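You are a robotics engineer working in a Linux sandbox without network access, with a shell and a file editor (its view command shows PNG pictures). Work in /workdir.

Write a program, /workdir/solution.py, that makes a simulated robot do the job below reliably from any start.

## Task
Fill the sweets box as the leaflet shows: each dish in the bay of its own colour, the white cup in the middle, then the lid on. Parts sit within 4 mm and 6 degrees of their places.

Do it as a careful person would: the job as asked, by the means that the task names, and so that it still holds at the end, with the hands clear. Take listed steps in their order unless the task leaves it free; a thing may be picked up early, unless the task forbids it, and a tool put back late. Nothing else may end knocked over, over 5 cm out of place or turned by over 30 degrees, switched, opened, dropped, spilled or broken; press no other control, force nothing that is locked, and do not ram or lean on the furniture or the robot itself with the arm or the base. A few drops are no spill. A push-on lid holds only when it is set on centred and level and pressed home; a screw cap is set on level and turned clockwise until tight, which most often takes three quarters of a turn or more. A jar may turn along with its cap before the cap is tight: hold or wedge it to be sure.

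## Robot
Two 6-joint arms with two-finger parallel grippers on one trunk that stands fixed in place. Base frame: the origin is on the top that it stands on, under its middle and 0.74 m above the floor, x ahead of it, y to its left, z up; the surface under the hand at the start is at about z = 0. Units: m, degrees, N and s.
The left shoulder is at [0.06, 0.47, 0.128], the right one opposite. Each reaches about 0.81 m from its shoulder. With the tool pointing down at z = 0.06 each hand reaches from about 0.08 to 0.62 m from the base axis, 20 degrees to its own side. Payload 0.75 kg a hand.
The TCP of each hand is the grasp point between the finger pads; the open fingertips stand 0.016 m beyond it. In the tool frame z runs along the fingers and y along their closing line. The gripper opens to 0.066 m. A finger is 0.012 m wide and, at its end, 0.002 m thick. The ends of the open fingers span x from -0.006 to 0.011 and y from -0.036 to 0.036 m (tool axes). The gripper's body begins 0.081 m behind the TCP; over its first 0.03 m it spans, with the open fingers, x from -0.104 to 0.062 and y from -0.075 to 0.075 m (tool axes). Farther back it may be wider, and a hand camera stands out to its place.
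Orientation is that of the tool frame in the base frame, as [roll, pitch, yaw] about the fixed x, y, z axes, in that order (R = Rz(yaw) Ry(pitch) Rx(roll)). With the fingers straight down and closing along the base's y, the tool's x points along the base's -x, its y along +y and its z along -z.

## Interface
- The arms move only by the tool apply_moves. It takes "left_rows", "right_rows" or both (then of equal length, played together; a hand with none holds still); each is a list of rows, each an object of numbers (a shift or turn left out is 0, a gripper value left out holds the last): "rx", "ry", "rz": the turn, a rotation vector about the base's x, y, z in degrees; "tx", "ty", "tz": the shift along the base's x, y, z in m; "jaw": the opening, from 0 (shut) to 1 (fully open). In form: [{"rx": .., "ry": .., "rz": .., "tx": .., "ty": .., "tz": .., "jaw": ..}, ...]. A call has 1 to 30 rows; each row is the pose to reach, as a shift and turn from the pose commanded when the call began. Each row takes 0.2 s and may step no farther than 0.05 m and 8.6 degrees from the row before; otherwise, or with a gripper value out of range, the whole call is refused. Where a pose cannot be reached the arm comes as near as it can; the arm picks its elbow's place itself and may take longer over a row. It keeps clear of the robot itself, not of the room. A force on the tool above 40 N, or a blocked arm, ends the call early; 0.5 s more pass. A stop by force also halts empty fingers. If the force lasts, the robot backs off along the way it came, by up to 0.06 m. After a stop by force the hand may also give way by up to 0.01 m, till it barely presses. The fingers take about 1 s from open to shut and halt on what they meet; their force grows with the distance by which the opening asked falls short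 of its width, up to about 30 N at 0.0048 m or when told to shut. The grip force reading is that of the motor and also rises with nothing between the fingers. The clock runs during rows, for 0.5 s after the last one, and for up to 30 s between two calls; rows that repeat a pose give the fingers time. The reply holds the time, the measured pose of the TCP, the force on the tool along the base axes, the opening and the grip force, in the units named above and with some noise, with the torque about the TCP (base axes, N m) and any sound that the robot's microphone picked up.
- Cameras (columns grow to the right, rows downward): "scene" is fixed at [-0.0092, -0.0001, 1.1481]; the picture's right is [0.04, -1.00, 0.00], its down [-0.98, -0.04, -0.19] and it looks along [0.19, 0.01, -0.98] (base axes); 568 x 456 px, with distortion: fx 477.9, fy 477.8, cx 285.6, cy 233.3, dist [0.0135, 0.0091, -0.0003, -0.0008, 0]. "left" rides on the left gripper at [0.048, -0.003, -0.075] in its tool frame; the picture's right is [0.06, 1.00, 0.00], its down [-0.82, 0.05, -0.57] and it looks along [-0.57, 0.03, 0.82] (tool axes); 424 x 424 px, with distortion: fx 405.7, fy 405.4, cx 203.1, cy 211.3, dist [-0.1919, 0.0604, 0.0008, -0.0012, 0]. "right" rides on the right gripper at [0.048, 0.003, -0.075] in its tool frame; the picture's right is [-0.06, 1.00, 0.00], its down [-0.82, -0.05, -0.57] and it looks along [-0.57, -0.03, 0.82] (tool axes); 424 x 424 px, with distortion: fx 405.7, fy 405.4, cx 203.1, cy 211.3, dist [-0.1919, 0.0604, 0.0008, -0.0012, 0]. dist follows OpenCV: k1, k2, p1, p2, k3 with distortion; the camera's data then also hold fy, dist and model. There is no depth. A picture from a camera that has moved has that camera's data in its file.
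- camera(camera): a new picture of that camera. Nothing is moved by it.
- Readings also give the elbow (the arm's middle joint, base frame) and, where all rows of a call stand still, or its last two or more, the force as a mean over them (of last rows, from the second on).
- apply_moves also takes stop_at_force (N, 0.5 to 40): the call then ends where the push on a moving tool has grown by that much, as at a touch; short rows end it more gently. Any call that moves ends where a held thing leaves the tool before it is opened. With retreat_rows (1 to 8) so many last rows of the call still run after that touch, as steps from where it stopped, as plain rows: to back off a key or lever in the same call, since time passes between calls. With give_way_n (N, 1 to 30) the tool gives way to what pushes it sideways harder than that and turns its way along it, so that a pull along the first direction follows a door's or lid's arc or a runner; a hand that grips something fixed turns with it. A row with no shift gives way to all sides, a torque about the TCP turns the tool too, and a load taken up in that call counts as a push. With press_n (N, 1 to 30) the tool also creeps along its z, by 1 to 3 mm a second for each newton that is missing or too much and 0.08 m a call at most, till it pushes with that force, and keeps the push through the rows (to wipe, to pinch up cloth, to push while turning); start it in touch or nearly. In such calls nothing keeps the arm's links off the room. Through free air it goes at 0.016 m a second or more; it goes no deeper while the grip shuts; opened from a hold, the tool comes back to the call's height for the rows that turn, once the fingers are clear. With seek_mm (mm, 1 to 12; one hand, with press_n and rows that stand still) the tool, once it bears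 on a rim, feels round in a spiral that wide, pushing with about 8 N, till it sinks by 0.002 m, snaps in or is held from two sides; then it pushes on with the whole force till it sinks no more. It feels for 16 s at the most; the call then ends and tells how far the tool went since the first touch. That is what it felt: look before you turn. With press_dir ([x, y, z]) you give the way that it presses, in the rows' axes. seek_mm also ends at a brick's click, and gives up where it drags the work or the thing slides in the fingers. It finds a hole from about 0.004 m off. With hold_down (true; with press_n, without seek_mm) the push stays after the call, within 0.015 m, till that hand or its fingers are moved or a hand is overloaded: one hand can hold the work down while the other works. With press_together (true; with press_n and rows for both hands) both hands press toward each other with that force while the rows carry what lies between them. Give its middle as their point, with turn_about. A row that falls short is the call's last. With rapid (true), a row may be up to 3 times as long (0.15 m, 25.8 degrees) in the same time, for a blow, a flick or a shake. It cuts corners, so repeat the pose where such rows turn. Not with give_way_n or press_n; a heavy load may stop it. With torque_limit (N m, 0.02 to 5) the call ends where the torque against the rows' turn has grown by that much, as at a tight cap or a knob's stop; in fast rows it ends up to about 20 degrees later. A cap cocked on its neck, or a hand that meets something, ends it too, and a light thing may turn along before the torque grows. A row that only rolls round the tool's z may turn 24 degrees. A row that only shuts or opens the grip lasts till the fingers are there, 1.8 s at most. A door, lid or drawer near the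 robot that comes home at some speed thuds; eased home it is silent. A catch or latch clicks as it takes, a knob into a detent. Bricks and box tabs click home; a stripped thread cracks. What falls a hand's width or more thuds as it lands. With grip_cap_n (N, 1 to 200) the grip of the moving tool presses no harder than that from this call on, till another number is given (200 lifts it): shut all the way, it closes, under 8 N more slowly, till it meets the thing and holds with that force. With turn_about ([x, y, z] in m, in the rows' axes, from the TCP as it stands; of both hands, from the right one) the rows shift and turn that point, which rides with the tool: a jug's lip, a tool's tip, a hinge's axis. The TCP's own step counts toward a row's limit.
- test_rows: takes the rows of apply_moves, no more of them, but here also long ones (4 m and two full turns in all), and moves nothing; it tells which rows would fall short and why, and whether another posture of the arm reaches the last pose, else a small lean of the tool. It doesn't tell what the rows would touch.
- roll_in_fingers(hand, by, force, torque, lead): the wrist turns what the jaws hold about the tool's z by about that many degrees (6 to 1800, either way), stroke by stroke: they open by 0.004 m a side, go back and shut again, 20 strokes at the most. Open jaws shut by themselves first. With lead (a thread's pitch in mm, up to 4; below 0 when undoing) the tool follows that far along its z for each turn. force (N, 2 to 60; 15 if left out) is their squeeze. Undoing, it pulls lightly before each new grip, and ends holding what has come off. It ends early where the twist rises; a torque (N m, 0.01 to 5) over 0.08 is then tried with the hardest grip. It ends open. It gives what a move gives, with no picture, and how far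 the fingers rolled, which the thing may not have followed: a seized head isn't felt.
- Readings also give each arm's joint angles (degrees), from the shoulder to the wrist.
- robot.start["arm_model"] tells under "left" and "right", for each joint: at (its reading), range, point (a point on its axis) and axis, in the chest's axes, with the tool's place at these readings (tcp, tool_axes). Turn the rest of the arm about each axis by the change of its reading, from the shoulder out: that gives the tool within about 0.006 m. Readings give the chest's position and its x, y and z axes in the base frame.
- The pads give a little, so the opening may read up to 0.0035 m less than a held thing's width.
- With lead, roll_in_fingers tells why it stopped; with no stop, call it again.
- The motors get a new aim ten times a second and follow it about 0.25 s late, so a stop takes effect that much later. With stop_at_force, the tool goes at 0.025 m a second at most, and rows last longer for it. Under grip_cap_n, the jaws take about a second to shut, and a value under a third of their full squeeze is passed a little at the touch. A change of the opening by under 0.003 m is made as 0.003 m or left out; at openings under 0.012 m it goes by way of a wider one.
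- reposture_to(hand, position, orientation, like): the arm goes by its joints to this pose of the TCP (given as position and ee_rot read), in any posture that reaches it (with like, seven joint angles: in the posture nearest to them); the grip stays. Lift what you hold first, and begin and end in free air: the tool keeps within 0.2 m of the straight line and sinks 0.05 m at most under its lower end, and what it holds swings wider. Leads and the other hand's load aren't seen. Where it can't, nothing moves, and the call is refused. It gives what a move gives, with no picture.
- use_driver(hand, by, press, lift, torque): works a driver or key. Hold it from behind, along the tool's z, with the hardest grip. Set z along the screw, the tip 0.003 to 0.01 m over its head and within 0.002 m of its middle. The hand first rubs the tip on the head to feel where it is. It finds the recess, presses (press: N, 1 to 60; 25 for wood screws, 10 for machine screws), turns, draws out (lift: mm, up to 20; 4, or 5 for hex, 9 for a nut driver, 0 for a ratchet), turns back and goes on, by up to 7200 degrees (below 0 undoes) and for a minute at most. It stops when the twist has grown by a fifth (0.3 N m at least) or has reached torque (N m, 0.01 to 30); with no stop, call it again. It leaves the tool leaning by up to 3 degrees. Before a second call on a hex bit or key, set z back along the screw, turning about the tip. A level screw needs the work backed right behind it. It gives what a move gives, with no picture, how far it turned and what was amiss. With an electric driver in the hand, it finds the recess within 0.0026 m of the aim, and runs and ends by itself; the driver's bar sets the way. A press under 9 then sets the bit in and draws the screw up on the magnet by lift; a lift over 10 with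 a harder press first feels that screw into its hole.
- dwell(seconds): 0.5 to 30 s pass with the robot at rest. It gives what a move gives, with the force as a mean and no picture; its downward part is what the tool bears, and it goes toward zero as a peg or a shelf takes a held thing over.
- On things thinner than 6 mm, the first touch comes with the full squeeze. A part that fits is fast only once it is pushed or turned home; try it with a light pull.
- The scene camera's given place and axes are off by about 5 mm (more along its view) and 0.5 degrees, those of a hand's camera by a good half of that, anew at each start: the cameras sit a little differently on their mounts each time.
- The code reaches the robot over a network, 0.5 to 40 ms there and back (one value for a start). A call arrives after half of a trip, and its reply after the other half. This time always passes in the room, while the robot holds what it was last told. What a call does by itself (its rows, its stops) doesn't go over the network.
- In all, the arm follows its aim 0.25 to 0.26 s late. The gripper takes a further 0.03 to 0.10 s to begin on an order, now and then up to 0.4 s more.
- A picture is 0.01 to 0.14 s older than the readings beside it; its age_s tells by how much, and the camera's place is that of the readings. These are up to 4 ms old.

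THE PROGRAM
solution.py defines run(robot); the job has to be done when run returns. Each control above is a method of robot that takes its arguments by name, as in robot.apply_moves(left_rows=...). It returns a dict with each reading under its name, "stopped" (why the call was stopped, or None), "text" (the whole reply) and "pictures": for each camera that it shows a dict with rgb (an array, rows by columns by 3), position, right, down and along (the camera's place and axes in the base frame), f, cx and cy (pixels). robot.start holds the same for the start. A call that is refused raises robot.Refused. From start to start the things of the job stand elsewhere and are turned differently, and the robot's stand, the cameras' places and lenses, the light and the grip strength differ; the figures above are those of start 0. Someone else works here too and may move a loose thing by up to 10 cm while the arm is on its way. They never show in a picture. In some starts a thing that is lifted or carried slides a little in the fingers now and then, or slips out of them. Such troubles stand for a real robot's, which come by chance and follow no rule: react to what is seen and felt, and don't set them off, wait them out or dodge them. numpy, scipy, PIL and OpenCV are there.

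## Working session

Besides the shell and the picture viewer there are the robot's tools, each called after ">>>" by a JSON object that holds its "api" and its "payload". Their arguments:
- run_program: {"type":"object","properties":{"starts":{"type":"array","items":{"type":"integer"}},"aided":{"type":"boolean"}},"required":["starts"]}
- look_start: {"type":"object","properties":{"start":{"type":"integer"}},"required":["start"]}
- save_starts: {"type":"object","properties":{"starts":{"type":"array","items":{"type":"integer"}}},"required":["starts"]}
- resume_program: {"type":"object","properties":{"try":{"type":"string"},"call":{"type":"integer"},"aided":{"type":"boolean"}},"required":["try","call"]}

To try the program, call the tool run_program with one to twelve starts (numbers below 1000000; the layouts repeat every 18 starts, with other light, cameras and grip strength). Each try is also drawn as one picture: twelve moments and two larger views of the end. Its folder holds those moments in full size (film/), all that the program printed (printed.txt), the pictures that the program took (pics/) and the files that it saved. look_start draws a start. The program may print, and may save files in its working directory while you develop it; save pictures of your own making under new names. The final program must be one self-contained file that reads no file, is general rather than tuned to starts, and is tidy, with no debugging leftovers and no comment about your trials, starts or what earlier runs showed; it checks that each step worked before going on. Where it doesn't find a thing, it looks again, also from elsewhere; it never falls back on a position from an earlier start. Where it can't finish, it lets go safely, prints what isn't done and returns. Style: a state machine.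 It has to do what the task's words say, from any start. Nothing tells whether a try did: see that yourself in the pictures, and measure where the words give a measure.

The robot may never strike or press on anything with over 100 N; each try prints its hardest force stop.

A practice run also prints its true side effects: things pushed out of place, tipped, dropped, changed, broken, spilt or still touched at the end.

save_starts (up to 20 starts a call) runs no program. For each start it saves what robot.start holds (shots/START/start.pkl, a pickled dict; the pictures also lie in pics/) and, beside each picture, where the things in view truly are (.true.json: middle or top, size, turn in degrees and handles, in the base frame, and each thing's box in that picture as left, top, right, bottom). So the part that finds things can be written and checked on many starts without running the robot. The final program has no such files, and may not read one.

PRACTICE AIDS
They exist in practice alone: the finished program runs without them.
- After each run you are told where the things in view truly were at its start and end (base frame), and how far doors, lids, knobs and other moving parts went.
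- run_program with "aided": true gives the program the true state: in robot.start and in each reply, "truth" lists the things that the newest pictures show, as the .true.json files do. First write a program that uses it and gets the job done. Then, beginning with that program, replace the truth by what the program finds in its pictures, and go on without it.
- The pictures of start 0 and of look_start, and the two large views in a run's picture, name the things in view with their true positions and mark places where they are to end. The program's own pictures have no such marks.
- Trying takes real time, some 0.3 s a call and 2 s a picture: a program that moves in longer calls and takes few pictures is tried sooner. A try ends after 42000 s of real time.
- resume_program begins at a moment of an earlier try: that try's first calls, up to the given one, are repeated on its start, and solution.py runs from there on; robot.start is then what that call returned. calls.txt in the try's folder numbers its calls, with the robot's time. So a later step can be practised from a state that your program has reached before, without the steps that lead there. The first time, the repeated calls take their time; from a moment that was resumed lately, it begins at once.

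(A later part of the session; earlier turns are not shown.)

```bash
cd /workdir; cat dev/p5_plan.py; cat dev/build.py; cat dev/summ.py; cat dev/t27.py
```

```text
from p4_hand import *  #DEV

# ---------------------------------------------------------------- where the hands can go, and how to take a part

GRIP_HEIGHTS = dict(dict.fromkeys(COLOURS, -0.013), white=-0.0115, lid=0.006)    # of the fingertips over a part's origin
POLE_RADIUS = 0.03        # the trunk's pole at the origin
IMPOSSIBLE = 1000.0


def hand_points(opening):
    """Points on the fingers and on the gripper's body, with the room that each wants round it."""
    fingers = [tip + (root - tip) * share for tip, root in (finger(opening, 1), finger(opening, -1))
               for share in (0, 0.1, 0.2, 0.35, 0.5, 0.75, 1)]
    body = dots(np.array([[-0.104, -0.035], [-0.02, -0.075], [0.062, -0.075], [0.062, 0.075], [-0.02, 0.075],
                          [-0.104, 0.035]]), 0.04)
    points = np.vstack(fingers + [at(body, -0.081), at(body, -0.14), at(hexagon(0.04), -0.24)])
    return points, np.where(points[:, 2] < -0.06, 0.012, 0.001)


OPEN_HAND = hand_points(FULL_OPENING)


def grasps(name):
    """The poses of the tool, in the part's frame, that hold it: [(cost, pose)]."""
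    return [((pitch / 16) ** 2, yawed(yaw, GRIP_HEIGHTS[name] * UP) @ DOWN @ pose(turn=(0, pitch, 0)) @ pose(-FINGERTIP))
            for yaw in range(90, 450, 180 if name in COLOURS else 60) for pitch in (0, -8, 8, -16, 16, -24, 24)]


def entries(name, grasp):
    """The ways to come down for a grasp: [(cost, pose)]. The pads square up a dish that is taken aslant."""
    tips = GRIP_HEIGHTS[name] * UP
    return [(abs(slant) / 3, pose(tips - abs(slant) / 10000 * UP, (0, slant, 0)) @ pose(-tips) @ grasp)
            for slant in ((0, -7, 7, -14, 14, -20, 20) if name in COLOURS else (0,))]


def seats(name):
    """The part's right poses in the box's frame."""
    return [SEATS[name] @ yawed(yaw) for yaw in range(0, 360, SHAPES[name].period)]


class Plan:
    """Which hand takes a part by which grasp and entry, and to which seat in the box or spot on the table."""

    def __init__(self, cost, hand=None, grasp=None, entry=None, seat=None, spot=None):
        self.cost, self.hand, self.grasp, self.entry, self.seat, self.spot = cost, hand, grasp, entry, seat, spot


def cost_of(plan):
    return plan.cost


def displaced(planned, seen):
    """Whether two poses are too far apart for one plan to serve for both."""
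    shift, turn = gap(planned, seen)
    return norm(shift) > 0.025 or norm(turn) > 15


class Room:
    """What has been seen of the things on the table."""

    def __init__(self):
        self.poses, self.seated, self.overviews = {}, {}, []
        self.tried = []    # poses at which a hand has already gone for a part

    def box(self):
        """The box's shape with the dishes that sit in it."""
        inside = {name: T for name, T in self.seated.items() if name != "lid"}
        shape = box_shape(inside)
        for name, T in inside.items():
            shape = shape.plus(SHAPES[name], T)
        return shape

    def put(self, name, T):
        self.poses[name] = T
        if name == "box":
            self.poses.update({part: T @ seat for part, seat in self.seated.items()})

    def in_box(self, T):
        return "box" in self.poses and norm((T - self.poses["box"])[:2, 3]) < 0.09

    def judge(self, name):
        """Whether a part sits in its place, as it and the box were last seen."""
        seen = inverse(self.poses["box"]) @ self.poses[name]
        seat = nearest(seats(name), seen)
        shift, turn = gap(seat, seen)
        note("SEAT", name, shift * 1000, turn)  #DEV
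        self.seated.pop(name, None)
        level = -0.006 < shift[2] < 0.0035 and norm(turn[:2]) < (2.7 if name == "lid" else 5)
        if level and norm(shift[:2]) < 0.004 and abs(turn[2]) < 5:
            self.seated[name] = shifted(seat @ yawed(turn[2]), np.clip(shift, -0.0014, 0.0014) * (1, 1, 0))
        return name in self.seated

    def clearance(self, points, ignore=()):
        """For each point, about how far it is from the nearest thing."""
        gaps = norm(points[:, :2]) - POLE_RADIUS
        for name, T in self.poses.items():
            if name not in ignore:
                hull = SHAPES[name].hull @ inverse(T)
                gaps = np.minimum(gaps, (points @ hull[:, :3].T + hull[:, 3]).max(1))
        return gaps

    def room_for(self, T, ignore=()):
        points, margins = OPEN_HAND
        return (self.clearance(carry(T, points), ignore) - margins).min()

    def strain(self, hand, T, ignore=()):
        """How awkward it is for the hand to come down to a pose."""
        stretch = norm(hand.arm(shifted(T, 0.02 * UP)))
        if not 0.17 < stretch < REACH:
            return IMPOSSIBLE
        roll = abs(wrap(yaw_of(T @ DOWN) - bearing(hand.arm(T))))
        if roll > 155:
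            return IMPOSSIBLE
        cramp = CRAMPED - 0.09 + min(roll, 70) / 1000 - norm((T[:3, 3] - hand.shoulder)[:2])
        return (max(stretch - 0.575, 0) / 0.012 + max(cramp, 0) / 0.03 + max(roll - 90, 0) / 90
                + (max(0.005 - self.room_for(T, ignore), 0) / 0.004) ** 2)

    def bare(self, points):
        """For each point, how surely it is plain table top."""
        sights = [sample(view.like("table"), pixels) * view.free(pixels)
                  for view in self.overviews for pixels in [view.project(points)]]
        return np.max(sights, axis=0)

    def plan(self, hands, name):
        """The easiest way to seat a part; where no one hand can, to a spot from which the other can go on."""
        def easiest(options, count):
            options = sorted((option for option in options if option.cost < IMPOSSIBLE), key=cost_of)
            possible = (option for option in options
                        if option.entry is None or option.hand.gets_to(self.poses[name] @ option.entry))
            return list(itertools.islice(possible, count))

        inside = ("box", name) + tuple(self.seated)
        picks, places, wholes = [], [], []
        for hand, (cost, grasp) in itertools.product(hands, grasps(name)):
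            end, seat = min(((self.strain(hand, self.poses["box"] @ seat @ grasp, inside), seat) for seat in seats(name)),
                            key=lambda pair: pair[0])
            places.append(Plan(cost + end, hand, grasp, seat=seat))
            for slant, entry in entries(name, grasp):
                T = self.poses[name] @ entry
                repeats = sum(not displaced(T, tried) for tried in self.tried)
                picks.append(Plan(cost + slant + 2 * repeats + self.strain(hand, T, (name,)), hand, grasp, entry))
                if not slant:
                    wholes.append(Plan(picks[-1].cost + end, hand, grasp, entry, seat))
        direct = easiest(wholes, 1)
        if direct and direct[0].cost < 4:
            return direct[0]
        return min(direct + [self.relay(name, easiest(picks, 6), easiest(places, 6))], key=cost_of)

    def relay(self, name, picks, places):
        """The easiest way to a free spot on the table from which one of the later `places` can go on."""
        def easiest(options, spot):
            return min(((option.cost + self.strain(option.hand, spot @ option.grasp, (name,)), option)
                        for option in options), key=lambda pair: pair[0], default=(IMPOSSIBLE, None))

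        footprint = at(patch(hexagon(norm(SHAPES[name].corners[:, :2]).max())), 0)
        best = Plan(IMPOSSIBLE)
        for x, y in itertools.product(np.arange(0.10, 0.5, 0.02), np.arange(-0.4, 0.4, 0.02)):
            room = self.clearance(footprint + (x, y, 0.012), (name,)).min()
            if room < 0.003:
                continue
            base = 3 + max(0.025 - room, 0) / 0.015 + 12 * (1 - self.bare(footprint + (x, y, 0)).mean())
            for yaw in range(0, 360, 30) if base < best.cost else ():
                spot = yawed(yaw, (x, y, HEIGHTS[name]))
                cost, pick = easiest(picks, spot)
                if base + cost < best.cost:
                    cost += base + easiest(places, spot)[0]
                    if cost < best.cost:
                        best = Plan(cost, pick.hand, pick.grasp, pick.entry, spot=spot)
        return best

    def viewpoint(self, hand, target, distance, yaw=0):
        """A free pose from which the hand's camera has the target between its fingers; None if there is none."""
        sight = carry(hand.mount, distance * np.array([0, -0.14, 1]))
        heading = bearing(target - hand.shoulder)
        for pitch, turn in itertools.product((0, -15, -30), (0, 35, -35, 70, -70, 110, -110)):
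            T = yawed(heading + yaw + turn, target) @ DOWN @ pose(turn=(0, pitch, 0)) @ pose(-sight)
            polar = hand.polar(T)
            if norm(hand.arm(T)) < REACH - 0.01 and polar[1] > 0.16 and abs(polar[3]) < 155 and self.room_for(T) > 0.01:
                return T
        return None

    def route(self, hand, goal, height, load=np.zeros((0, 3)), ignore=()):
        """The lowest clear way to a pose: (height, pull toward the shoulder)."""
        points = np.vstack([OPEN_HAND[0], load])
        ways = []
        for lift, pull in itertools.product((0, 0.03, 0.06), (0, 0.05, 0.1, 0.15)):
            ends = [shifted(T, max(height + lift - T[2, 3], 0) * UP) for T in (hand.T, goal)]
            room = min(self.clearance(carry(T, points), ignore).min()
                       for T in hand.arc(*ends, np.linspace(0.1, 0.9, 14), pull))
            ways.append((min(room, 0.02) - 0.01 * lift - 0.001 * pull, height + lift, pull))
            if room >= 0.02:
                break
        return max(ways)[1:]
import sys,re
final='final' in sys.argv
out=[]
for p in ('p1_geom','p2_shapes','p3_fit','p4_hand','p5_plan','p6_job'):
    lines=open(f'/workdir/dev/{p}.py').read().split('\n')
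    lines=[l for l in lines if not re.match(r'from p\d_\w+ import',l) and not (final and l.rstrip().endswith('#DEV'))]
    out.append('\n'.join(lines).strip('\n'))
s='\n\n\n'.join(out)+'\n'
s=re.sub(r'\n{4,}','\n\n\n',s)
open('/workdir/solution.py','w').write(s); compile(s,'solution.py','exec'); print(len(s.split('\n')),'lines')
import sys,glob,pickle,re,numpy as np
def notes(d): return [l.split(' ',1) for l in open(d+'/notes.txt').read().split('\n')]
for d in sorted(glob.glob('/workdir/runs/'+sys.argv[1]+'_*'),key=lambda d:int(d.split('start')[1])):
    N=notes(d); out=[]; seats=[]; low=[]
    for i,t in N:
        w=t.split()
        if w[0]=='STATE' and w[1] in('find','recover','find_box','put_aside'): out.append(f"{i}:{w[1]}:{w[2]}")
        if w[0]=='STOP': out.append(f"{i}:STOP[{t[5:60]}]")
        if w[0]=='track' and w[2]=='LOST': out.append(f"{i}:LOST:{w[1]}")
        elif w[0]=='track' and float(w[2])<0.8: out.append(f"{i}:weak:{w[1]}:{w[2]}")
        if w[0]=='leaflet' and float(w[1])<0.8: out.append('leaflet '+w[1])
        if w[0]=='mount' and float(w[2])<0.9: out.append('mount '+w[2])
        if w[0]=='plan' and 'seat' not in t: out.append(f"{i}:relay:{w[1]}")
        if w[0]=='SEAT': seats.append([float(x) for x in re.findall(r'-?[\d.]+',t)])
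    S=np.array(seats) if seats else np.zeros((1,6))
    print(d.split('/')[-1],open(d+'/printed.txt').read().strip().split('\n')[-1],'| seat xy %.1f z %.1f..%.1f (%.1f) tilt %.1f yaw %.1f |'%(np.hypot(S[:,0],S[:,1]).max(),S[:,2].min(),S[:,2].max(),np.median(S[:,2]),np.hypot(S[:,3],S[:,4]).max(),abs(S[:,5]).max()),' '.join(out)[:1500])
import pickle,numpy as np,sys
for r in sys.argv[1:]:
    L=pickle.load(open(f'/workdir/runs/{r}/log.pkl','rb')); line=[]; f=None
    for e in L:
        if e[0]=='move': f=e[4][e[1]+'_wrist_force']
        if e[0]=='note':
            t=e[1].split()
            if t[0]=='STATE' and t[1]=='lower': line=[t[2][:3],t[3][0]]; on=True
            if t[0]=='off' and line: line.append(f"{t[1][:-3]}:{t[4].strip(',]')}/{f[2]:.0f}N")
            if t[0]=='down': line.append(f"d{t[3].strip(',]')}/{f[2]:.0f}N")
            if t[0]=='STATE' and t[1] not in('lower','set_down') and line: print(' '.join(line)); line=[]
```

```bash
cd /workdir; cat dev/p1_geom.py dev/p2_shapes.py
```

```text
import copy
import itertools

import cv2
import numpy as np
from scipy.spatial import ConvexHull
from scipy.spatial.transform import Rotation

cv2.setNumThreads(1)
UP = np.array([0.0, 0.0, 1.0])


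# ---------------------------------------------------------------- poses (4 x 4 matrices)

def pose(position=(0, 0, 0), turn=(0, 0, 0)):
    """Pose from a position and a rotation vector in degrees."""
    T = np.eye(4)
    T[:3, :3] = Rotation.from_rotvec(np.array(turn, float), degrees=True).as_matrix()
    T[:3, 3] = position
    return T


def framed(axes, position):
    """Pose from its x, y and z axes and a position."""
    return pose(position, Rotation.from_matrix(np.transpose(axes)).as_rotvec(degrees=True))


def yawed(yaw, position=(0, 0, 0)):
    return pose(position, (0, 0, yaw))


def inverse(T):
    V = np.eye(4)
    V[:3, :3] = T[:3, :3].T
    V[:3, 3] = -T[:3, :3].T @ T[:3, 3]
    return V


def carry(T, points):
    return np.asarray(points) @ T[:3, :3].T + T[:3, 3]


def turn_of(T):
    return Rotation.from_matrix(T[:3, :3]).as_rotvec(degrees=True)


def yaw_of(T):
    return bearing(T[:3, 0])


def bearing(v):
    return np.degrees(np.arctan2(v[1], v[0]))


def tilt_of(T):  #DEV
    return np.degrees(np.arccos(np.clip(abs(T[2, 2]), 0, 1)))  #DEV


def shifted(T, shift):
    V = T.copy()
    V[:3, 3] += shift
    return V


def gap(A, B):
    """Shift (m) and turn (degrees) that take pose A to pose B, along the outer frame's axes."""
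    return B[:3, 3] - A[:3, 3], turn_of(B @ inverse(A))


def nearest(poses, T):
    """Of several poses, the one that is turned most like T."""
    return min(poses, key=lambda V: norm(gap(V, T)[1]))


def wrap(angle, period=360.0):
    return (angle + period / 2) % period - period / 2


def norm(v):
    return np.linalg.norm(v, axis=-1)
from p1_geom import *  #DEV

# ---------------------------------------------------------------- shapes of the things

COLOURS = ("red", "blue", "green", "purple", "yellow", "pink")    # the leaflet's order, round the box
PARTS = COLOURS + ("white", "lid")
FLOOR, WALL_TOP, BAY_RADIUS = 0.0059, 0.020, 0.0562
DISH_WIDTH, DISH_HEIGHT, CUP_HEIGHT, LID_HEIGHT = 0.051, 0.030, 0.043, 0.0538
KNOB_RADIUS, KNOB_HEIGHT = 0.013, 0.0252
FULL_OPENING = 0.066
FINGERTIP = np.array([0.0026, 0.0, 0.016])    # the middle between the fingers' ends, in the tool frame
TAN30 = np.tan(np.radians(30))


def hexagon(apothem):
    angles = np.radians(np.arange(6) * 60 - 30)
    return apothem / np.cos(np.radians(30)) * np.c_[np.cos(angles), np.sin(angles)]


def wedge(inner, outer, margin):
    """A sixth of a hexagonal ring along +x, its slanted sides drawn in by the margin."""
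    a, b = (r * TAN30 - margin / np.cos(np.radians(30)) for r in (inner, outer))
    return np.array([[inner, -a], [outer, -b], [outer, b], [inner, a]])


def at(outline, z):
    return np.c_[outline, np.full(len(outline), z)]


def loop(points):
    return [(a, b) for a, b in zip(points, np.roll(points, -1, axis=0))]


def dots(outline, spacing=0.002):
    return np.vstack([np.linspace(a, b, int(norm(b - a) / spacing) + 1, endpoint=False) for a, b in loop(outline)])


def patch(outline):
    middle = outline.mean(0)
    return np.vstack([dots(middle + (outline - middle) * size, 0.004) for size in (1.0, 0.7, 0.4)])


class Shape:
    """Convex solids with named faces, edges to fit to a picture, and coloured marks to search for."""

    def __init__(self, corners, period=360, facets=8):
        self.corners, self.period, self.facets = np.vstack(corners), period, facets
        self.hull = ConvexHull(self.corners).equations
        self.planes = np.zeros((0, facets, 4))
        self.faces = np.zeros((0, facets), object)
        self.edges = np.zeros((0, 2, 3))
        self.marks = []

    def solid(self, points, top, side=None):
        hull = ConvexHull(np.vstack(points)).equations
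        hull = hull[np.unique(np.round(hull, 5) + 0.0, axis=0, return_index=True)[1]]
        assert len(hull) <= self.facets, (top, len(hull))  #DEV
        hull = hull[np.arange(self.facets) % len(hull)]
        names = np.array([top if plane[2] > 0.99 else side or top for plane in hull], object)
        self.planes = np.concatenate([self.planes, hull[None]])
        self.faces = np.concatenate([self.faces, names[None]])

    def lines(self, edges):
        self.edges = np.concatenate([self.edges, np.array(edges)])

    def mark(self, colour, z, points):
        self.marks.append((colour, at(points, z)))

    def among(self, other, T):
        """This shape, partly hidden by another one at pose T."""
        both = copy.copy(self)
        both.planes = np.concatenate([self.planes, other.planes @ inverse(T)])
        both.faces = np.concatenate([self.faces, other.faces])
        return both

    def plus(self, other, T):
        """This shape together with another one at pose T."""
        both = self.among(other, T)
        both.edges = np.concatenate([self.edges, carry(T, other.edges)])
        both.marks = self.marks + [(colour, carry(T, points)) for colour, points in other.marks]
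        return both

    def cast(self, origin, rays):
        """For each ray: how far along it the first face lies, and that face's name."""
        normals = self.planes[..., :3].astype(np.float32)
        slope = np.einsum("sfk,nk->sfn", normals, rays.astype(np.float32))
        height = (normals @ origin + self.planes[..., 3]).astype(np.float32)
        with np.errstate(divide="ignore", invalid="ignore"):
            reach = -height[..., None] / slope
        entry = np.where(slope < 0, reach, -np.inf)
        first, last = entry.max(1), np.where(slope >= 0, reach, np.inf).min(1)
        first[(first > last) | (first <= 0)] = np.inf
        solid, index = first.argmin(0), np.arange(len(rays))
        names = self.faces[solid, entry[solid, :, index].argmax(1)]
        depth = first[solid, index]
        names[np.isinf(depth)] = "around"
        return depth, names


def vessel(name, outer, inner, height, period):
    """An open dish with its rim at z = 0, filled with sweets."""
    shape = Shape([at(outer, 0), at(outer, -height)], period)
    foot = 0.0014 - height
    for side, lining in zip(loop(outer), loop(inner)):
        corners = np.array(side + lining)
        shape.solid([at(corners, 0), at(corners, foot)], name + " rim", name + " wall")
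    shape.solid([at(inner, -0.005), at(inner, foot)], "sweets")
    shape.lines(loop(at(outer, 0)) + loop(at(inner, 0)) + loop(at(outer, foot)))
    shape.lines(list(zip(at(outer, 0), at(outer, foot))))
    shape.mark(name, 0, dots((outer + inner) / 2))
    shape.mark(name + " sweets", -0.003, patch(inner * 0.75))
    return shape


def dish_shape(name):
    """A trapezoid with its long side toward +x."""
    near, far = BAY_RADIUS - DISH_WIDTH / 2, BAY_RADIUS + DISH_WIDTH / 2
    outer, inner = (wedge(near + rim, far - rim, 0.0026 + rim) - (BAY_RADIUS, 0) for rim in (0, 0.0033))
    return vessel(name, outer, inner, DISH_HEIGHT, 360)


def box_shape(filled=()):
    """The box on the table, its red bay toward +x. The pads of filled bays are not searched for."""
    base, ring, wall = hexagon(0.0945), hexagon(0.0282), hexagon(0.08475)
    shape = Shape([at(base, 0), at(wall, WALL_TOP)])
    shape.solid([at(base, 0), at(base, FLOOR)], "lacquer")
    shape.lines(loop(at(base, 0)) + loop(at(base, FLOOR)))

    def pad(name, outline, T):
        face = carry(T, at(outline, FLOOR + 0.0002))
        shape.solid([face, at(face[:, :2], 0.001)], name + " pad")
        shape.lines(loop(face))
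        if name not in filled:
            shape.mark(name, FLOOR, patch(face[:, :2]))

    def ridge(name, a, b, half, shoulder, top, T):
        across = np.array([[0, -1], [1, 0]]) @ (b - a) / norm(b - a) * half
        foot = np.array([a - across, b - across, b + across, a + across])
        crest = at(np.array([a, b]), top)
        shape.solid([carry(T, p) for p in (at(foot, FLOOR), at(foot, shoulder), crest)], name)
        shape.lines(carry(T, [crest, at(foot[:2], shoulder), at(foot[2:], shoulder)]))

    pad("white", hexagon(0.0232), np.eye(4))
    for k, colour in enumerate(COLOURS):
        T = yawed(60 * k)
        pad(colour, wedge(0.0326, 0.080, 0.00443), T)
        ridge("divider", ring[0], ring[1], 0.0021, 0.0136, 0.017, T)
        ridge("divider", ring[0], wall[0], 0.0021, 0.0136, 0.017, T)
        ridge("lacquer", wall[0], wall[1], 0.00145, 0.0183, WALL_TOP, T)
    return shape


def lid_shape():
    """The clear lid with the top of its plate at z = 0: only its band and knob are solid to the eye."""
    outer, inner = hexagon(0.0912), hexagon(0.0865)
    angles = np.radians(np.arange(24) * 15)
    circle = np.c_[np.cos(angles), np.sin(angles)]
    foot, shoulder, face = at(KNOB_RADIUS * circle, 0.0086), at(KNOB_RADIUS * circle, 0.022), at(0.01 * circle, KNOB_HEIGHT)
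    shape = Shape([at(outer, 0), at(outer, -LID_HEIGHT), at(hexagon(KNOB_RADIUS), KNOB_HEIGHT)], 60, 26)
    for side, lining in zip(loop(outer), loop(inner)):
        corners = np.array(side + lining)
        shape.solid([at(corners, 0), at(corners, -0.0005)], "gold band")
    shape.lines(loop(at(outer, 0)) + loop(at(inner, 0)) + loop(at(outer, -0.0005)))
    for lower, upper in ((foot, shoulder), (shoulder, face)):
        shape.solid([lower, upper], "gold knob")
        shape.lines(loop(lower) + list(zip(lower, upper)))
    shape.lines(loop(face))
    shape.mark("gold", 0, dots((outer + inner) / 2))
    shape.mark("gold", 0.8 * KNOB_HEIGHT, patch(0.008 * circle))
    shape.mark("clear", 0, dots(hexagon(0.079)))
    return shape


def leaflet_shape():
    """The leaflet's stand; the origin is in the middle of its front foot, x points to its back."""
    half = 0.21
    shape = Shape([[(x, y, z) for y in (-half, half) for x, z in ((0, 0), (0.193, 0), (0.0965, 0.265))]])
    across = np.linspace(-half, half, 60)
    shape.mark("paper", 0.008, np.c_[np.full(60, 0.003), across])
    shape.mark("ground", 0, np.c_[np.full(60, -0.012), across])
    for side in (-1, 1):
        shape.mark("paper", 0.008, np.array([[0.003, side * (half - k * 0.004)] for k in range(1, 6)]))
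        shape.mark("ground", 0.008, np.array([[0.003, side * (half + k * 0.004)] for k in range(1, 6)]))
    return shape


def finger(opening, side):
    """The corners of a finger's end and of its root, in the tool frame."""
    def corners(x0, x1, y0, y1, z):
        return np.array([[x, side * (opening / 2 + y), z] for x, y in ((x0, y0), (x1, y0), (x1, y1), (x0, y1))])
    return corners(-0.0023, 0.0076, 0, 0.002, FINGERTIP[2]), corners(-0.0281, 0.0215, 0.0071, 0.0336, -0.055)


def fingers_shape(opening):
    pair = [finger(opening, side) for side in (1, -1)]
    shape = Shape(pair[0] + pair[1])
    for tip, root in pair:
        shape.solid([tip, root], "dark finger")
        shape.lines([tip[:2], (tip[0], root[0]), (tip[2], root[2])])
    return shape


SHAPES = {colour: dish_shape(colour) for colour in COLOURS}
SHAPES.update(white=vessel("white", hexagon(DISH_WIDTH / 2), hexagon(0.022), CUP_HEIGHT, 60),
              lid=lid_shape(), box=box_shape(), leaflet=leaflet_shape())
HEIGHTS = {name: -shape.corners[:, 2].min() for name, shape in SHAPES.items()}
SEATS = {colour: yawed(60 * k) @ pose((BAY_RADIUS, 0, FLOOR + DISH_HEIGHT)) for k, colour in enumerate(COLOURS)}
SEATS.update(white=pose((0, 0, FLOOR + CUP_HEIGHT)), lid=pose((0, 0, FLOOR + LID_HEIGHT)))
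```

```bash
cd /workdir; cat dev/p3_fit.py
```

```text
from p2_shapes import *  #DEV

# ---------------------------------------------------------------- pictures and fitting shapes to them

# Hue (middle, half width; degrees), saturation (from, to) and brightness (from, to) after white balance.
PALETTE = {
    "red": (2, 14, 0.25, 2, 0.42, 2), "red sweets": (0, 360, -1, 0.22, 0.40, 2),
    "blue": (224, 13, 0.18, 2, 0.35, 2), "blue sweets": (43, 10, 0.28, 0.60, 0.40, 2),
    "green": (125, 35, 0.22, 2, 0.25, 2), "green sweets": (26, 9, 0.55, 2, 0.30, 2),
    "purple": (268, 28, 0.14, 2, 0.28, 2), "purple sweets": (46, 14, 0.17, 0.52, 0.35, 2),
    "yellow": (57, 13, 0.38, 2, 0.50, 2), "yellow sweets": (17, 13, 0.30, 2, 0.10, 0.60),
    "pink": (322, 30, 0.09, 0.50, 0.45, 2), "pink sweets": (90, 45, 0.04, 0.26, 0.40, 2),
    "white": (0, 360, -1, 0.16, 0.62, 2), "white sweets": (0, 12, 0.48, 2, 0.18, 2),
    "gold": (51, 16, 0.42, 2, 0.42, 2), "clear": (0, 360, -1, 0.40, 0.20, 2), "dark": (0, 360, -1, 2, -1, 0.27),
    "table": (202, 11, 0.22, 2, 0.30, 2),
    "paper": (0, 360, -1, 0.17, 0.30, 2), "ground": (0, 360, 0.22, 2, 0.25, 2),
}
TABLE_TINT = np.array([0.72, 1.0, 1.17])


def white_balance(rgb):
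    """Channel gains that give the blue table top its usual tint; None if too little of it shows."""
    hue, saturation, value = cv2.split(cv2.cvtColor(np.float32(rgb) / 255, cv2.COLOR_RGB2HSV))
    table = (abs(hue - 200) < 13) & (saturation > 0.2) & (value > 0.4)
    if table.sum() < 8000:
        return None
    tint = np.median(rgb[table], axis=0)
    return TABLE_TINT * tint[1] / tint


def camera_pose(picture):
    return framed([picture["right"], picture["down"], picture["along"]], picture["position"])


class View:
    """A picture with its camera at pose T."""

    def __init__(self, picture, T, gains):
        raw = np.float32(picture["rgb"][..., :3])
        self.rgb = raw * (1 + np.float32(np.subtract(gains, 1)) * (1 - (raw / 255) ** 6))    # burnt-out white stays white
        self.hsv = cv2.split(cv2.cvtColor(cv2.GaussianBlur(self.rgb, (0, 0), 0.6) / 255, cv2.COLOR_RGB2HSV))
        self.maps = {}
        self.focal = np.array([picture["f"], picture.get("fy", picture["f"])])
        self.centre = np.array([picture["cx"], picture["cy"]])
        self.dist = np.array(picture.get("dist", np.zeros(5)), float)
        self.T = T
        self.blocked = np.zeros(self.rgb.shape[:2], np.float32)

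    def project(self, points):
        local = carry(inverse(self.T), points)
        depth = np.maximum(local[..., 2], 1e-4)
        x, y = np.clip(local[..., 0] / depth, -2, 2), np.clip(local[..., 1] / depth, -2, 2)
        k1, k2, p1, p2, k3 = self.dist
        r = x * x + y * y
        radial = 1 + r * (k1 + r * (k2 + r * k3))
        bent = np.stack([x * radial + 2 * p1 * x * y + p2 * (r + 2 * x * x),
                         y * radial + 2 * p2 * x * y + p1 * (r + 2 * y * y)], -1)
        return bent * self.focal + self.centre

    def rays(self, pixels):
        flat = ((np.asarray(pixels, float) - self.centre) / self.focal).reshape(-1, 1, 2)
        flat = cv2.undistortPoints(flat, np.eye(3), self.dist).reshape(-1, 2)
        return np.c_[flat, np.ones(len(flat))] @ self.T[:3, :3].T

    def like(self, colour):
        """For each pixel, from 0 to 1, how well it matches a colour of the palette."""
        if colour not in self.maps:
            middle, half, *limits = PALETTE[colour]
            hue, saturation, value = self.hsv
            margins = ((half - abs(wrap(hue - middle))) / 6, (saturation - limits[0]) / 0.1,
                       (limits[1] - saturation) / 0.1, (value - limits[2]) / 0.12, (limits[3] - value) / 0.12)
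            self.maps[colour] = np.float32(np.prod([np.clip(m + 0.5, 0, 1) for m in margins], axis=0))
        return self.maps[colour]

    def behind(self, shape, T, margin=5):
        """This picture without the part that the shape at pose T hides."""
        rows, columns = self.blocked.shape
        grid = np.stack(np.meshgrid(np.arange(1.5, columns, 4), np.arange(1.5, rows, 4)), -1)
        depth = shape.cast(carry(inverse(T), self.T[:3, 3]), self.rays(grid) @ T[:3, :3])[0]
        hidden = cv2.resize(np.float32(np.isfinite(depth).reshape(grid.shape[:2])), None, fx=4, fy=4)
        rest = copy.copy(self)
        rest.blocked = np.maximum(self.blocked, cv2.dilate(hidden[:rows, :columns], np.ones((2 * margin + 1,) * 2)))
        return rest

    def free(self, pixels, margin=2):
        """Which pixels lie in the picture and are not hidden."""
        size = np.array(self.rgb.shape[1::-1])
        inside = np.all((pixels >= margin) & (pixels <= size - 1 - margin), axis=-1)
        return inside & (sample(self.blocked, pixels) < 0.5)


def sample(image, pixels):
    grid = np.asarray(pixels, np.float32)
    flat = grid.reshape(-1, 2)
    rows = -(-max(len(flat), 1) // 1024)
    padded = np.zeros((rows * 1024, 2), np.float32)
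    padded[:len(flat)] = flat
    values = cv2.remap(image, padded.reshape(rows, 1024, 2), None, cv2.INTER_LINEAR, borderMode=cv2.BORDER_REPLICATE)
    return values.reshape(rows * 1024, -1)[:len(flat)].reshape(grid.shape[:-1] + image.shape[2:])


def colour_gap(a, b):
    """How unlike two colours are; shade counts for less than hue. About 1 is a plain difference."""
    d = np.log(a + 20) - np.log(b + 20)
    shade = d.mean(-1)
    return np.sqrt((shade / 0.3) ** 2 + (norm(d - shade[..., None]) / 0.16) ** 2)


PLAIN = ("pad", "rim", "band", "knob", "finger")    # kinds of face whose name begins with their colour


def telling(face, other):
    """How well a face's colour marks its border with another face; 0 if it doesn't."""
    kind = face.split()[-1]
    if face == other:
        return 0
    if kind in PLAIN:
        return 3
    if kind == "wall":
        return 2 if other != "sweets" else 0
    return 1 if (face, other) == ("lacquer", "around") else 0


def outline(view, shape, T, spacing=5.0):
    """Points on the shape's edges that show, each with its normal in the picture and the face behind that."""
    ends = view.project(carry(T, shape.edges))
    counts = np.clip(norm(ends[:, 1] - ends[:, 0]) / spacing, 1, 80).astype(int)
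    edge = np.repeat(np.arange(len(counts)), counts)
    along = np.concatenate([(np.arange(n) + 0.5) / n for n in counts])[:, None]
    run = shape.edges[edge, 1] - shape.edges[edge, 0]
    points = shape.edges[edge, 0] + along * run
    pixels = view.project(carry(T, points))
    tangent = view.project(carry(T, points + 0.01 * run)) - pixels
    keep = view.free(pixels, 4) & (norm(tangent) > 1e-4)
    points, pixels, tangent, edge = points[keep], pixels[keep], tangent[keep], edge[keep]
    normals = np.c_[-tangent[:, 1], tangent[:, 0]] / norm(tangent)[:, None]
    if not len(points):
        return points, normals, np.zeros(0, object), edge
    eye = carry(inverse(T), view.T[:3, 3])
    shown = shape.cast(eye, points - eye)[0] > 1 - 0.0004 / norm(points - eye)
    points, pixels, normals, edge = points[shown], pixels[shown], normals[shown], edge[shown]
    if not len(points):
        return points, normals, np.zeros(0, object), edge
    back, front = (shape.cast(eye, view.rays(pixels + side * normals) @ T[:3, :3])[1] for side in (-0.3, 0.3))
    rank = np.array([[telling(a, b), telling(b, a)] for a, b in zip(back, front)])
    flip, keep = rank[:, 1] > rank[:, 0], rank.max(1) > 0
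    normals[flip] *= -1
    return points[keep], normals[keep], np.where(flip, front, back)[keep], edge[keep]


def weighted_median(values, weights):
    order = np.argsort(values, axis=0)
    middle = (np.cumsum(weights[order], axis=0) < weights.sum() / 2).sum(0)
    return np.take_along_axis(values, order, 0)[middle, np.arange(values.shape[1])]


def borders(view, pixels, normals, faces, edge, reach):
    """Along each point's normal: the offsets tried, how much each is like the border of its face, and its exact place."""
    steps = np.arange(-reach - 2, reach + 2.01, 0.5)
    tangents = np.c_[-normals[:, 1], normals[:, 0]]
    line = pixels[:, None] + steps[:, None] * normals[:, None]
    profile = sum(sample(view.rgb, line + s * tangents[:, None]) for s in (-1.3, 0, 1.3)) / 3
    own, coloured = np.zeros((len(pixels), 3)), np.zeros(line.shape[:2])
    nearness = np.exp(-0.5 * ((steps + 1.5) / (reach / 3)) ** 2)
    groups = np.array([f if f.split()[-1] in ("pad", "rim") else f"{f} {e}" for f, e in zip(faces, edge)])
    for group in set(groups):
        members = groups == group
        colour, *_, kind = faces[members][0].split() * 2
        if kind in PLAIN:
            coloured[members] = sample(view.like(colour), line[members])
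            weights = (coloured[members] + 0.02) * nearness
            own[members] = weighted_median(profile[members].reshape(-1, 3), weights.ravel())
        else:
            own[members] = np.median(profile[members, int(2 * reach) + 1], axis=0)
    contrast = norm(profile[:, 2:] - profile[:, :-2])
    middle, before, after = contrast[:, 3:-3], contrast[:, 2:-4], contrast[:, 4:-2]
    offsets = steps[4:-4]
    inside, outside = np.s_[:, 1:-7], np.s_[:, 7:-1]
    rim = np.array([f.endswith("rim") for f in faces])[:, None]
    gilded = np.array([f.startswith("gold") for f in faces])[:, None]
    # Glare takes a rim's colour toward white; it is then known by being brighter than the wall below it.
    to_white = 255 - own[:, None]
    glare = rim * np.clip(((profile - own[:, None]) * to_white).sum(-1) / ((to_white ** 2).sum(-1) + 1), 0, 1)
    foreign = colour_gap(profile, own[:, None] + glare[..., None] * to_white)
    brightness = np.log(profile.max(-1) + 20)
    yellowness = np.log((profile[..., :2].mean(-1) + 20) / (profile[..., 2] + 20))
    darkening = rim * (brightness[inside] - brightness[outside])
    ending = np.maximum(np.sqrt(1 - np.exp(-2 * foreign[outside] ** 2)) * np.where(darkening < 0, 0.5, 1),
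                        np.clip(darkening / 0.15, 0, 1))
    border = np.where(gilded, np.clip((yellowness[inside] - yellowness[outside]) / 0.25, 0, 1),
                      np.exp(-0.5 * foreign[inside] ** 2) * (1 - 0.2 * glare[inside]) * ending)
    if reach <= 3:
        # This near to the model's edge, any plain border will do where the colours fail.
        border = np.maximum(border, 0.3 * np.clip(colour_gap(profile[:, 1:-7], profile[:, 7:-1]), 0, 1))
    border = border * (1 - coloured[outside] * np.clip(-darkening / 0.1, 0, 1))
    peaks = (middle >= before) & (middle > after) & (middle > 6) & view.free(line[:, 4:-4])
    exact = offsets + 0.25 * (before - after) / np.minimum(before - 2 * middle + after, -1e-6)
    return offsets, np.sqrt(np.minimum(middle, 40) / 40) * border * peaks, exact


def find_edges(view, pixels, normals, faces, edge, reach):
    """For each point, how far along its normal the border of its face lies (NaN where none shows)."""
    offsets, scores, exact = borders(view, pixels, normals, faces, edge, reach)
    scores = scores * np.exp(-0.5 * (offsets / reach) ** 2)
    best = np.arange(len(scores)), scores.argmax(1)
    return np.where(scores[best] > 0.12, exact[best], np.nan)


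def likely_shifts(view, shape, T, keep=6, span=0.0135):
    """The shifts of pose T that bring most of the shape's edges near to borders in the picture."""
    points, normals, faces, edge = outline(view, shape, T)
    if len(points) < 12:
        return []
    points = carry(T, points)
    pixels = view.project(points)
    slopes = np.array([((view.project(points + step) - pixels) * normals).sum(1) for step in np.eye(3) / 1000]) * 1000
    scale = np.median(norm(slopes.T))
    reach = int(min(1.3 * span * scale, 70))
    offsets, scores, _ = borders(view, pixels, normals, faces, edge, reach)
    blur = np.hanning(2 * int(0.0028 * scale) + 5)[None]
    scores = np.minimum(cv2.filter2D(np.float32(scores), -1, blur), 1)
    shifts = np.array(list(itertools.product(np.linspace(-span, span, 21), repeat=3)))
    columns = np.clip(np.rint(2 * (shifts @ slopes - offsets[0])), 0, len(offsets) - 1).astype(int)
    totals = scores[np.arange(len(points)), columns].sum(1) * (1 - 0.1 * norm(shifts) / span)
    found = []
    for _ in range(keep):
        found.append(shifts[totals.argmax()])
        totals[norm(shifts - found[-1]) < 0.0035] = 0
    return found


class Fit:
    """A fitted pose, with how many of the shape's edge points show in the picture and how many of them fit."""

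    def __init__(self, T, count=0, shown=0):
        self.T, self.count, self.share = T, count, count / max(shown, 1)
        self.merit = count - 2 * (shown - count) if count >= 40 else -np.inf


def fit(view, shape, T, reaches, trust):
    """Pull the shape's edges onto those in the picture; `trust` is how far off (m, degrees) T may be."""
    first = T
    prior = 6 * np.diag(np.concatenate([np.broadcast_to(t, 3) for t in trust]) ** -2.0)    # points of an edge err alike
    nudges = np.diag([1e-4] * 3 + [0.05] * 3)
    for reach in reaches:
        points, normals, faces, edge = outline(view, shape, T)
        if len(points) < 12:
            return Fit(T)
        pixels = view.project(carry(T, points))
        offsets = find_edges(view, pixels, normals, faces, edge, reach)
        found = np.isfinite(offsets)
        if found.sum() < 12:
            return Fit(T)
        points, normals = points[found], normals[found]
        goal = (pixels[found] * normals).sum(1) + offsets[found]

        def miss(V):
            return (view.project(carry(V, points)) * normals).sum(1) - goal

        slopes = np.array([(miss(T @ pose(n[:3], n[3:])) - miss(T)) / n.sum() for n in nudges]).T
        for width in np.geomspace(max(reach / 2, 1.2), max(0.8, reach / 6), 4):
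            error = miss(T)
            weights = 1 / (1 + (error / width) ** 2) ** 2
            drift = inverse(first) @ T
            pull = slopes.T @ (weights * error) + prior @ np.r_[drift[:3, 3], turn_of(drift)]
            step = -np.linalg.solve(slopes.T @ (slopes * weights[:, None]) + prior, pull)
            T = T @ pose(step[:3], step[3:])
    tolerance = np.maximum(1, 0.00035 * view.focal[0] / norm(carry(T, points) - view.T[:3, 3]))
    return Fit(T, int((abs(miss(T)) < tolerance).sum()), len(found))


def search(view, shape, around, reach, yaws, cell=0.0025, keep=1):
    """Where the shape's coloured marks match best, level at the height of `around`: [(score, pose)]."""
    extent = max(norm(points[:, :2]).max() for _, points in shape.marks) + 2 * cell
    half = int(np.ceil(extent / cell))
    xs, ys = (around[k] + np.arange(-n - half, n + half + 1) * cell
              for k, n in enumerate(np.ceil(np.broadcast_to(reach, 2) / cell)))
    plane = np.stack(np.meshgrid(xs, ys, indexing="ij"), -1)
    layers = []
    for colour, points in shape.marks:
        pixels = view.project(np.dstack([plane, np.full(plane.shape[:2], around[2] + points[:, 2].mean())]))
        layer = np.where(view.free(pixels), sample(view.like(colour), pixels), 0.15)
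        layers.append(cv2.GaussianBlur(np.float32(layer), (0, 0), 0.0015 / cell))
    best, best_yaw = 0, 0
    for yaw in yaws:
        score = 0
        for layer, (_, points) in zip(layers, shape.marks):
            kernel = np.zeros((2 * half + 1,) * 2, np.float32)
            np.add.at(kernel, tuple(np.rint(carry(yawed(yaw), points)[:, :2].T / cell).astype(int) + half), 1 / len(points))
            score = score + np.log(np.maximum(cv2.matchTemplate(layer, kernel, cv2.TM_CCORR), 0.02))
        score = np.exp(score / len(layers))
        best_yaw, best = np.where(score > best, yaw, best_yaw), np.maximum(score, best)
    found = []
    for _ in range(keep):
        i, j = np.unravel_index(best.argmax(), best.shape)
        found.append((float(best[i, j]), yawed(best_yaw[i, j], (xs[i + half], ys[j + half], around[2]))))
        cv2.circle(best, (int(j), int(i)), int(0.035 / cell), 0, -1)
    return found


def colour_match(view, shape, T):
    """How well the shape's marks show their colours at pose T, from 0 to 1."""
    scores = []
    for colour, points in shape.marks:
        pixels = view.project(carry(T, points))
        pixels = pixels[view.free(pixels)]
        if len(pixels):
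            scores.append(max(sample(view.like(colour), pixels).mean(), 0.02))
    return float(np.exp(np.mean(np.log(scores)))) if scores else 0.0


def recognised(view, name, shape, T):
    """Whether enough of the thing at pose T is in view, and shows the named thing's colours rather than another's."""
    marks = np.vstack([points for _, points in shape.marks])
    if view.free(view.project(carry(T, marks))).mean() < (0.25 if name == "box" else 0.6):
        return False
    own = colour_match(view, shape, T)
    rivals = COLOURS if name in COLOURS else ()
    return own > 0.22 and all(colour_match(view, SHAPES[rival], T) <= own for rival in rivals)


def least_share(name, result):
    """The share of a thing's edges that has to fit; less for a full box, whose dishes have some play."""
    return {"lid": 0.72, "box": 0.72 - min(result.count, 600) / 5000}.get(name, 0.8)


def locate(view, name, shape, around, reach):
    """Search for a thing about a point and fit its shape, also from leaning starts; None if it doesn't show."""
    best = Fit(None)
    leans = [(0, 0, 0)] + [carry(yawed(yaw), (6 if name == "lid" else 13, 0, 0)) for yaw in range(0, 360, 60)]
    for score, T in search(view, shape, around, reach, np.arange(0, shape.period, 4 + shape.period / 60), keep=2):
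        for lean in leans[:1 if name == "box" else None] if score > 0.22 else ():
            rough = fit(view, shape, T @ pose(turn=lean), (14, 8), (0.04, (2.5, 2.5, 25.0)))
            result = fit(view, shape, rough.T, (8, 5, 3, 2), (0.04, 15.0))
            if result.merit > best.merit and result.share > least_share(name, result) and recognised(view, name, shape, result.T):
                best = result
            if best.share > 0.95:
                return best
    return best if best.count else None


def track(view, name, shape, T, trust):
    """Fit a thing that should be near pose T, trying round about if it isn't; None if it doesn't show."""
    best = fit(view, shape, T, (4, 3, 2), trust)
    bar = best.merit + 0.05 * best.count
    for shift in likely_shifts(view, shape, T) if best.share < 0.92 else ():
        result = fit(view, shape, shifted(T, shift), (10, 6, 4, 3, 2), trust)
        if result.merit > bar:
            best, bar = result, result.merit
        if best.share > 0.95:
            break
    if best.share < 0.85:
        other = locate(view, name, shape, T[:3, 3], 0.04)
        if other and other.merit > bar + 0.1 * best.count:
            other.T = nearest([other.T @ yawed(yaw) for yaw in range(0, 360, shape.period)], T)
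            return other
    return best if best.count >= 40 and best.share > least_share(name, best) - 0.08 else None
```

```bash
cd /workdir/dev; ls ../runs | tail -20; python t27.py 015_start11 015_start14; python summ.py 015
```

```text
010_start3
011_start0
012_start0
013_start10
013_start2
013_start4
013_start5
013_start6
013_start7
013_start8
013_start9
014_start9
015_start11
015_start12
015_start13
015_start14
015_start15
015_start16
015_start17
015_start9
red l 14:0.1/2N d-3.6/2N d-2.1/3N d-2.5/4N d-3.5/4N d-0.1/10N d0.0/13N
red r 38:-2.8/3N 21:-0.4/3N 9:1.3/4N 1:0.7/1N d-0.2/7N d-0.5/12N
blu l 38:-0.1/1N 38:0.8/1N 21:-5.7/1N 21:-2.0/0N 9:6.0/-2N 9:2.7/-3N 1:-4.4/4N 1:-0.3/4N d-0.8/9N d-0.1/14N
gre l 38:-1.0/0N 38:-0.8/-4N 21:-4.6/1N 21:4.0/-1N 9:-2.3/1N 1:0.9/3N d0.0/7N d-0.1/13N
pur l 38:-3.4/1N 38:2.8/0N 21:-3.3/-0N 9:-0.8/0N 9:3.0/-2N 1:-3.6/0N d0.1/2N d0.1/0N d0.1/5N d-0.9/7N
yel l 38:6.5/-4N 21:-0.3/-2N 9:-2.4/-1N 1:-0.5/1N d-2.2/4N d0.1/9N d-0.1/11N d-0.1/12N d-0.2/15N
pin l 14:-6.4/1N 14:7.1/-2N d-3.4/-1N d-0.6/2N d-0.1/6N d-0.8/11N d0.0/11N
pin r 38:0.5/3N 21:-1.1/4N 21:1.1/4N 9:-0.7/4N 1:-0.2/5N d-1.1/9N d0.0/14N d-0.2/15N
whi r 38:-1.2/3N 21:-2.0/5N 9:-0.1/4N 1:-7.8/16N 1:-7.5/22N 1:1.2/17N d0.0/22N d-0.1/28N
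d-2.9/5N d-3.2/4N d-2.9/4N d-2.9/4N d-3.1/5N d-2.4/5N d-3.6/6N d-2.7/5N d-3.0/6N d-2.7/5N d-3.3/6N d-3.2/5N
lid r 38:1.2/2N 21:-0.9/3N 9:-1.4/3N 1:-0.7/5N d-0.5/12N d0.0/15N
red l 38:-1.2/1N 38:0.8/0N 21:-3.7/-0N 9:-0.3/-0N 1:1.2/2N d-0.1/4N d-0.4/8N d-0.1/12N d0.0/17N
blu l 38:-2.8/-2N 38:-0.4/-2N 21:-1.0/4N 9:0.1/4N 1:-0.3/6N d-0.3/7N d-0.6/14N
gre l 38:8.9/3N 38:0.5/-5N 21:-0.4/3N 9:-0.2/3N 1:-6.8/15N 1:-6.0/19N 1:1.2/15N d-0.1/20N d-0.2/26N
pur l 38:0.7/-2N 21:0.3/4N 21:3.1/-1N 21:1.7/-0N 21:0.7/-1N 9:-5.2/2N 9:-0.3/3N 9:1.7/2N 9:1.9/0N 1:-2.6/4N d-2.1/4N d-1.6/9N d-0.1/13N d0.1/18N
yel l 38:-0.6/1N 38:-1.1/-5N 38:-1.6/-0N 21:-0.6/2N 9:0.9/3N 1:-1.3/5N d-2.1/7N d-0.3/8N d-0.1/14N
pin l 38:0.2/0N 38:-0.5/-0N 21:-3.2/1N 21:4.3/-1N 21:1.2/-3N 21:0.0/-1N 9:-3.0/10N 1:-10.7/16N 1:0.4/19N d-0.4/27N d-0.1/31N
d0.0/0N d-1.0/-0N d-4.8/-0N d-4.2/-1N d-2.7/-0N d-3.1/-1N d-2.2/-1N d-3.0/-1N d-1.0/-1N d-2.0/-0N d-2.9/0N d-2.8/0N d-5.8/-0N d0.4/2N d0.1/4N d0.1/7N d0.2/10N
whi r 38:-3.1/-0N 21:1.7/4N 9:2.9/4N 1:0.0/4N d-0.7/11N d-0.2/13N
lid r 38:-1.9/-4N 21:-3.5/3N 9:0.2/2N 1:-0.5/8N d0.0/10N d-0.1/13N
015_start9 tries [1, 1, 1, 1, 1, 2, 1, 1] t 544.4 | seat xy 1.9 z -0.5..2.0 (0.1) tilt 0.6 yaw 0.9 | 864:relay:pink 938:find:pink 1231:weak:box:0.75
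015_start11 tries [2, 1, 1, 1, 1, 2, 1, 2] t 632.5 | seat xy 1.8 z -0.4..1.8 (0.3) tilt 0.9 yaw 0.6 | 90:relay:red 163:find:red 826:relay:pink 902:find:pink 1196:STOP[stopped in row 1 (right hand): the force on the tool pa] 1197:recover:white 1199:put_aside:white 1246:find:white 1369:STOP[stopped in row 4 (right hand): the held thing left the ] 1370:recover:lid 1373:find:lid
015_start12 tries [2, 1, 2, 1, 2, 2, 1, 1] t 669.4 | seat xy 1.5 z -0.6..1.8 (0.1) tilt 0.6 yaw 0.5 | 93:relay:red 176:find:red 459:LOST:green 461:find:green 740:relay:yellow 820:find:yellow 941:relay:pink 1029:find:pink 1331:weak:box:0.71
015_start13 tries [1, 1, 2, 1, 1, 1, 1, 1] t 512.6 | seat xy 1.5 z -0.7..1.5 (0.1) tilt 0.4 yaw 0.7 | 392:LOST:green 394:find:green 1112:weak:white:0.79
015_start14 tries [1, 1, 1, 1, 1, 1, 1, 1] t 540.6 | seat xy 1.3 z -0.8..1.3 (0.1) tilt 0.8 yaw 0.6 | mount 0.74 467:weak:box:0.73 901:STOP[stopped in row 1 (left hand): the force on the tool pas] 902:recover:pink 904:put_aside:pink 970:find:pink
015_start15 tries [1, 1, 1, 2, 1, 2, 1, 1] t 546.8 | seat xy 1.7 z -0.6..1.7 (0.0) tilt 0.5 yaw 0.8 | 363:weak:green:0.79 494:relay:purple 570:find:purple 812:relay:pink 888:find:pink 1192:weak:box:0.75
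015_start16 tries [3, 1, 2, 1, 2, 2, 1, 1] t 750.3 | seat xy 1.5 z -1.0..1.4 (0.0) tilt 1.8 yaw 0.7 | 119:relay:red 193:find:red 253:weak:red:0.79 397:weak:blue:0.75 403:weak:blue:0.78 522:relay:green 599:find:green 850:relay:yellow 932:find:yellow 1058:relay:pink 1141:find:pink
015_start17 tries [1, 1, 1, 1, 1, 1, 1, 1] t 494.8 | seat xy 1.7 z -0.7..2.2 (0.3) tilt 0.5 yaw 0.5 | 1022:weak:box:0.75
```

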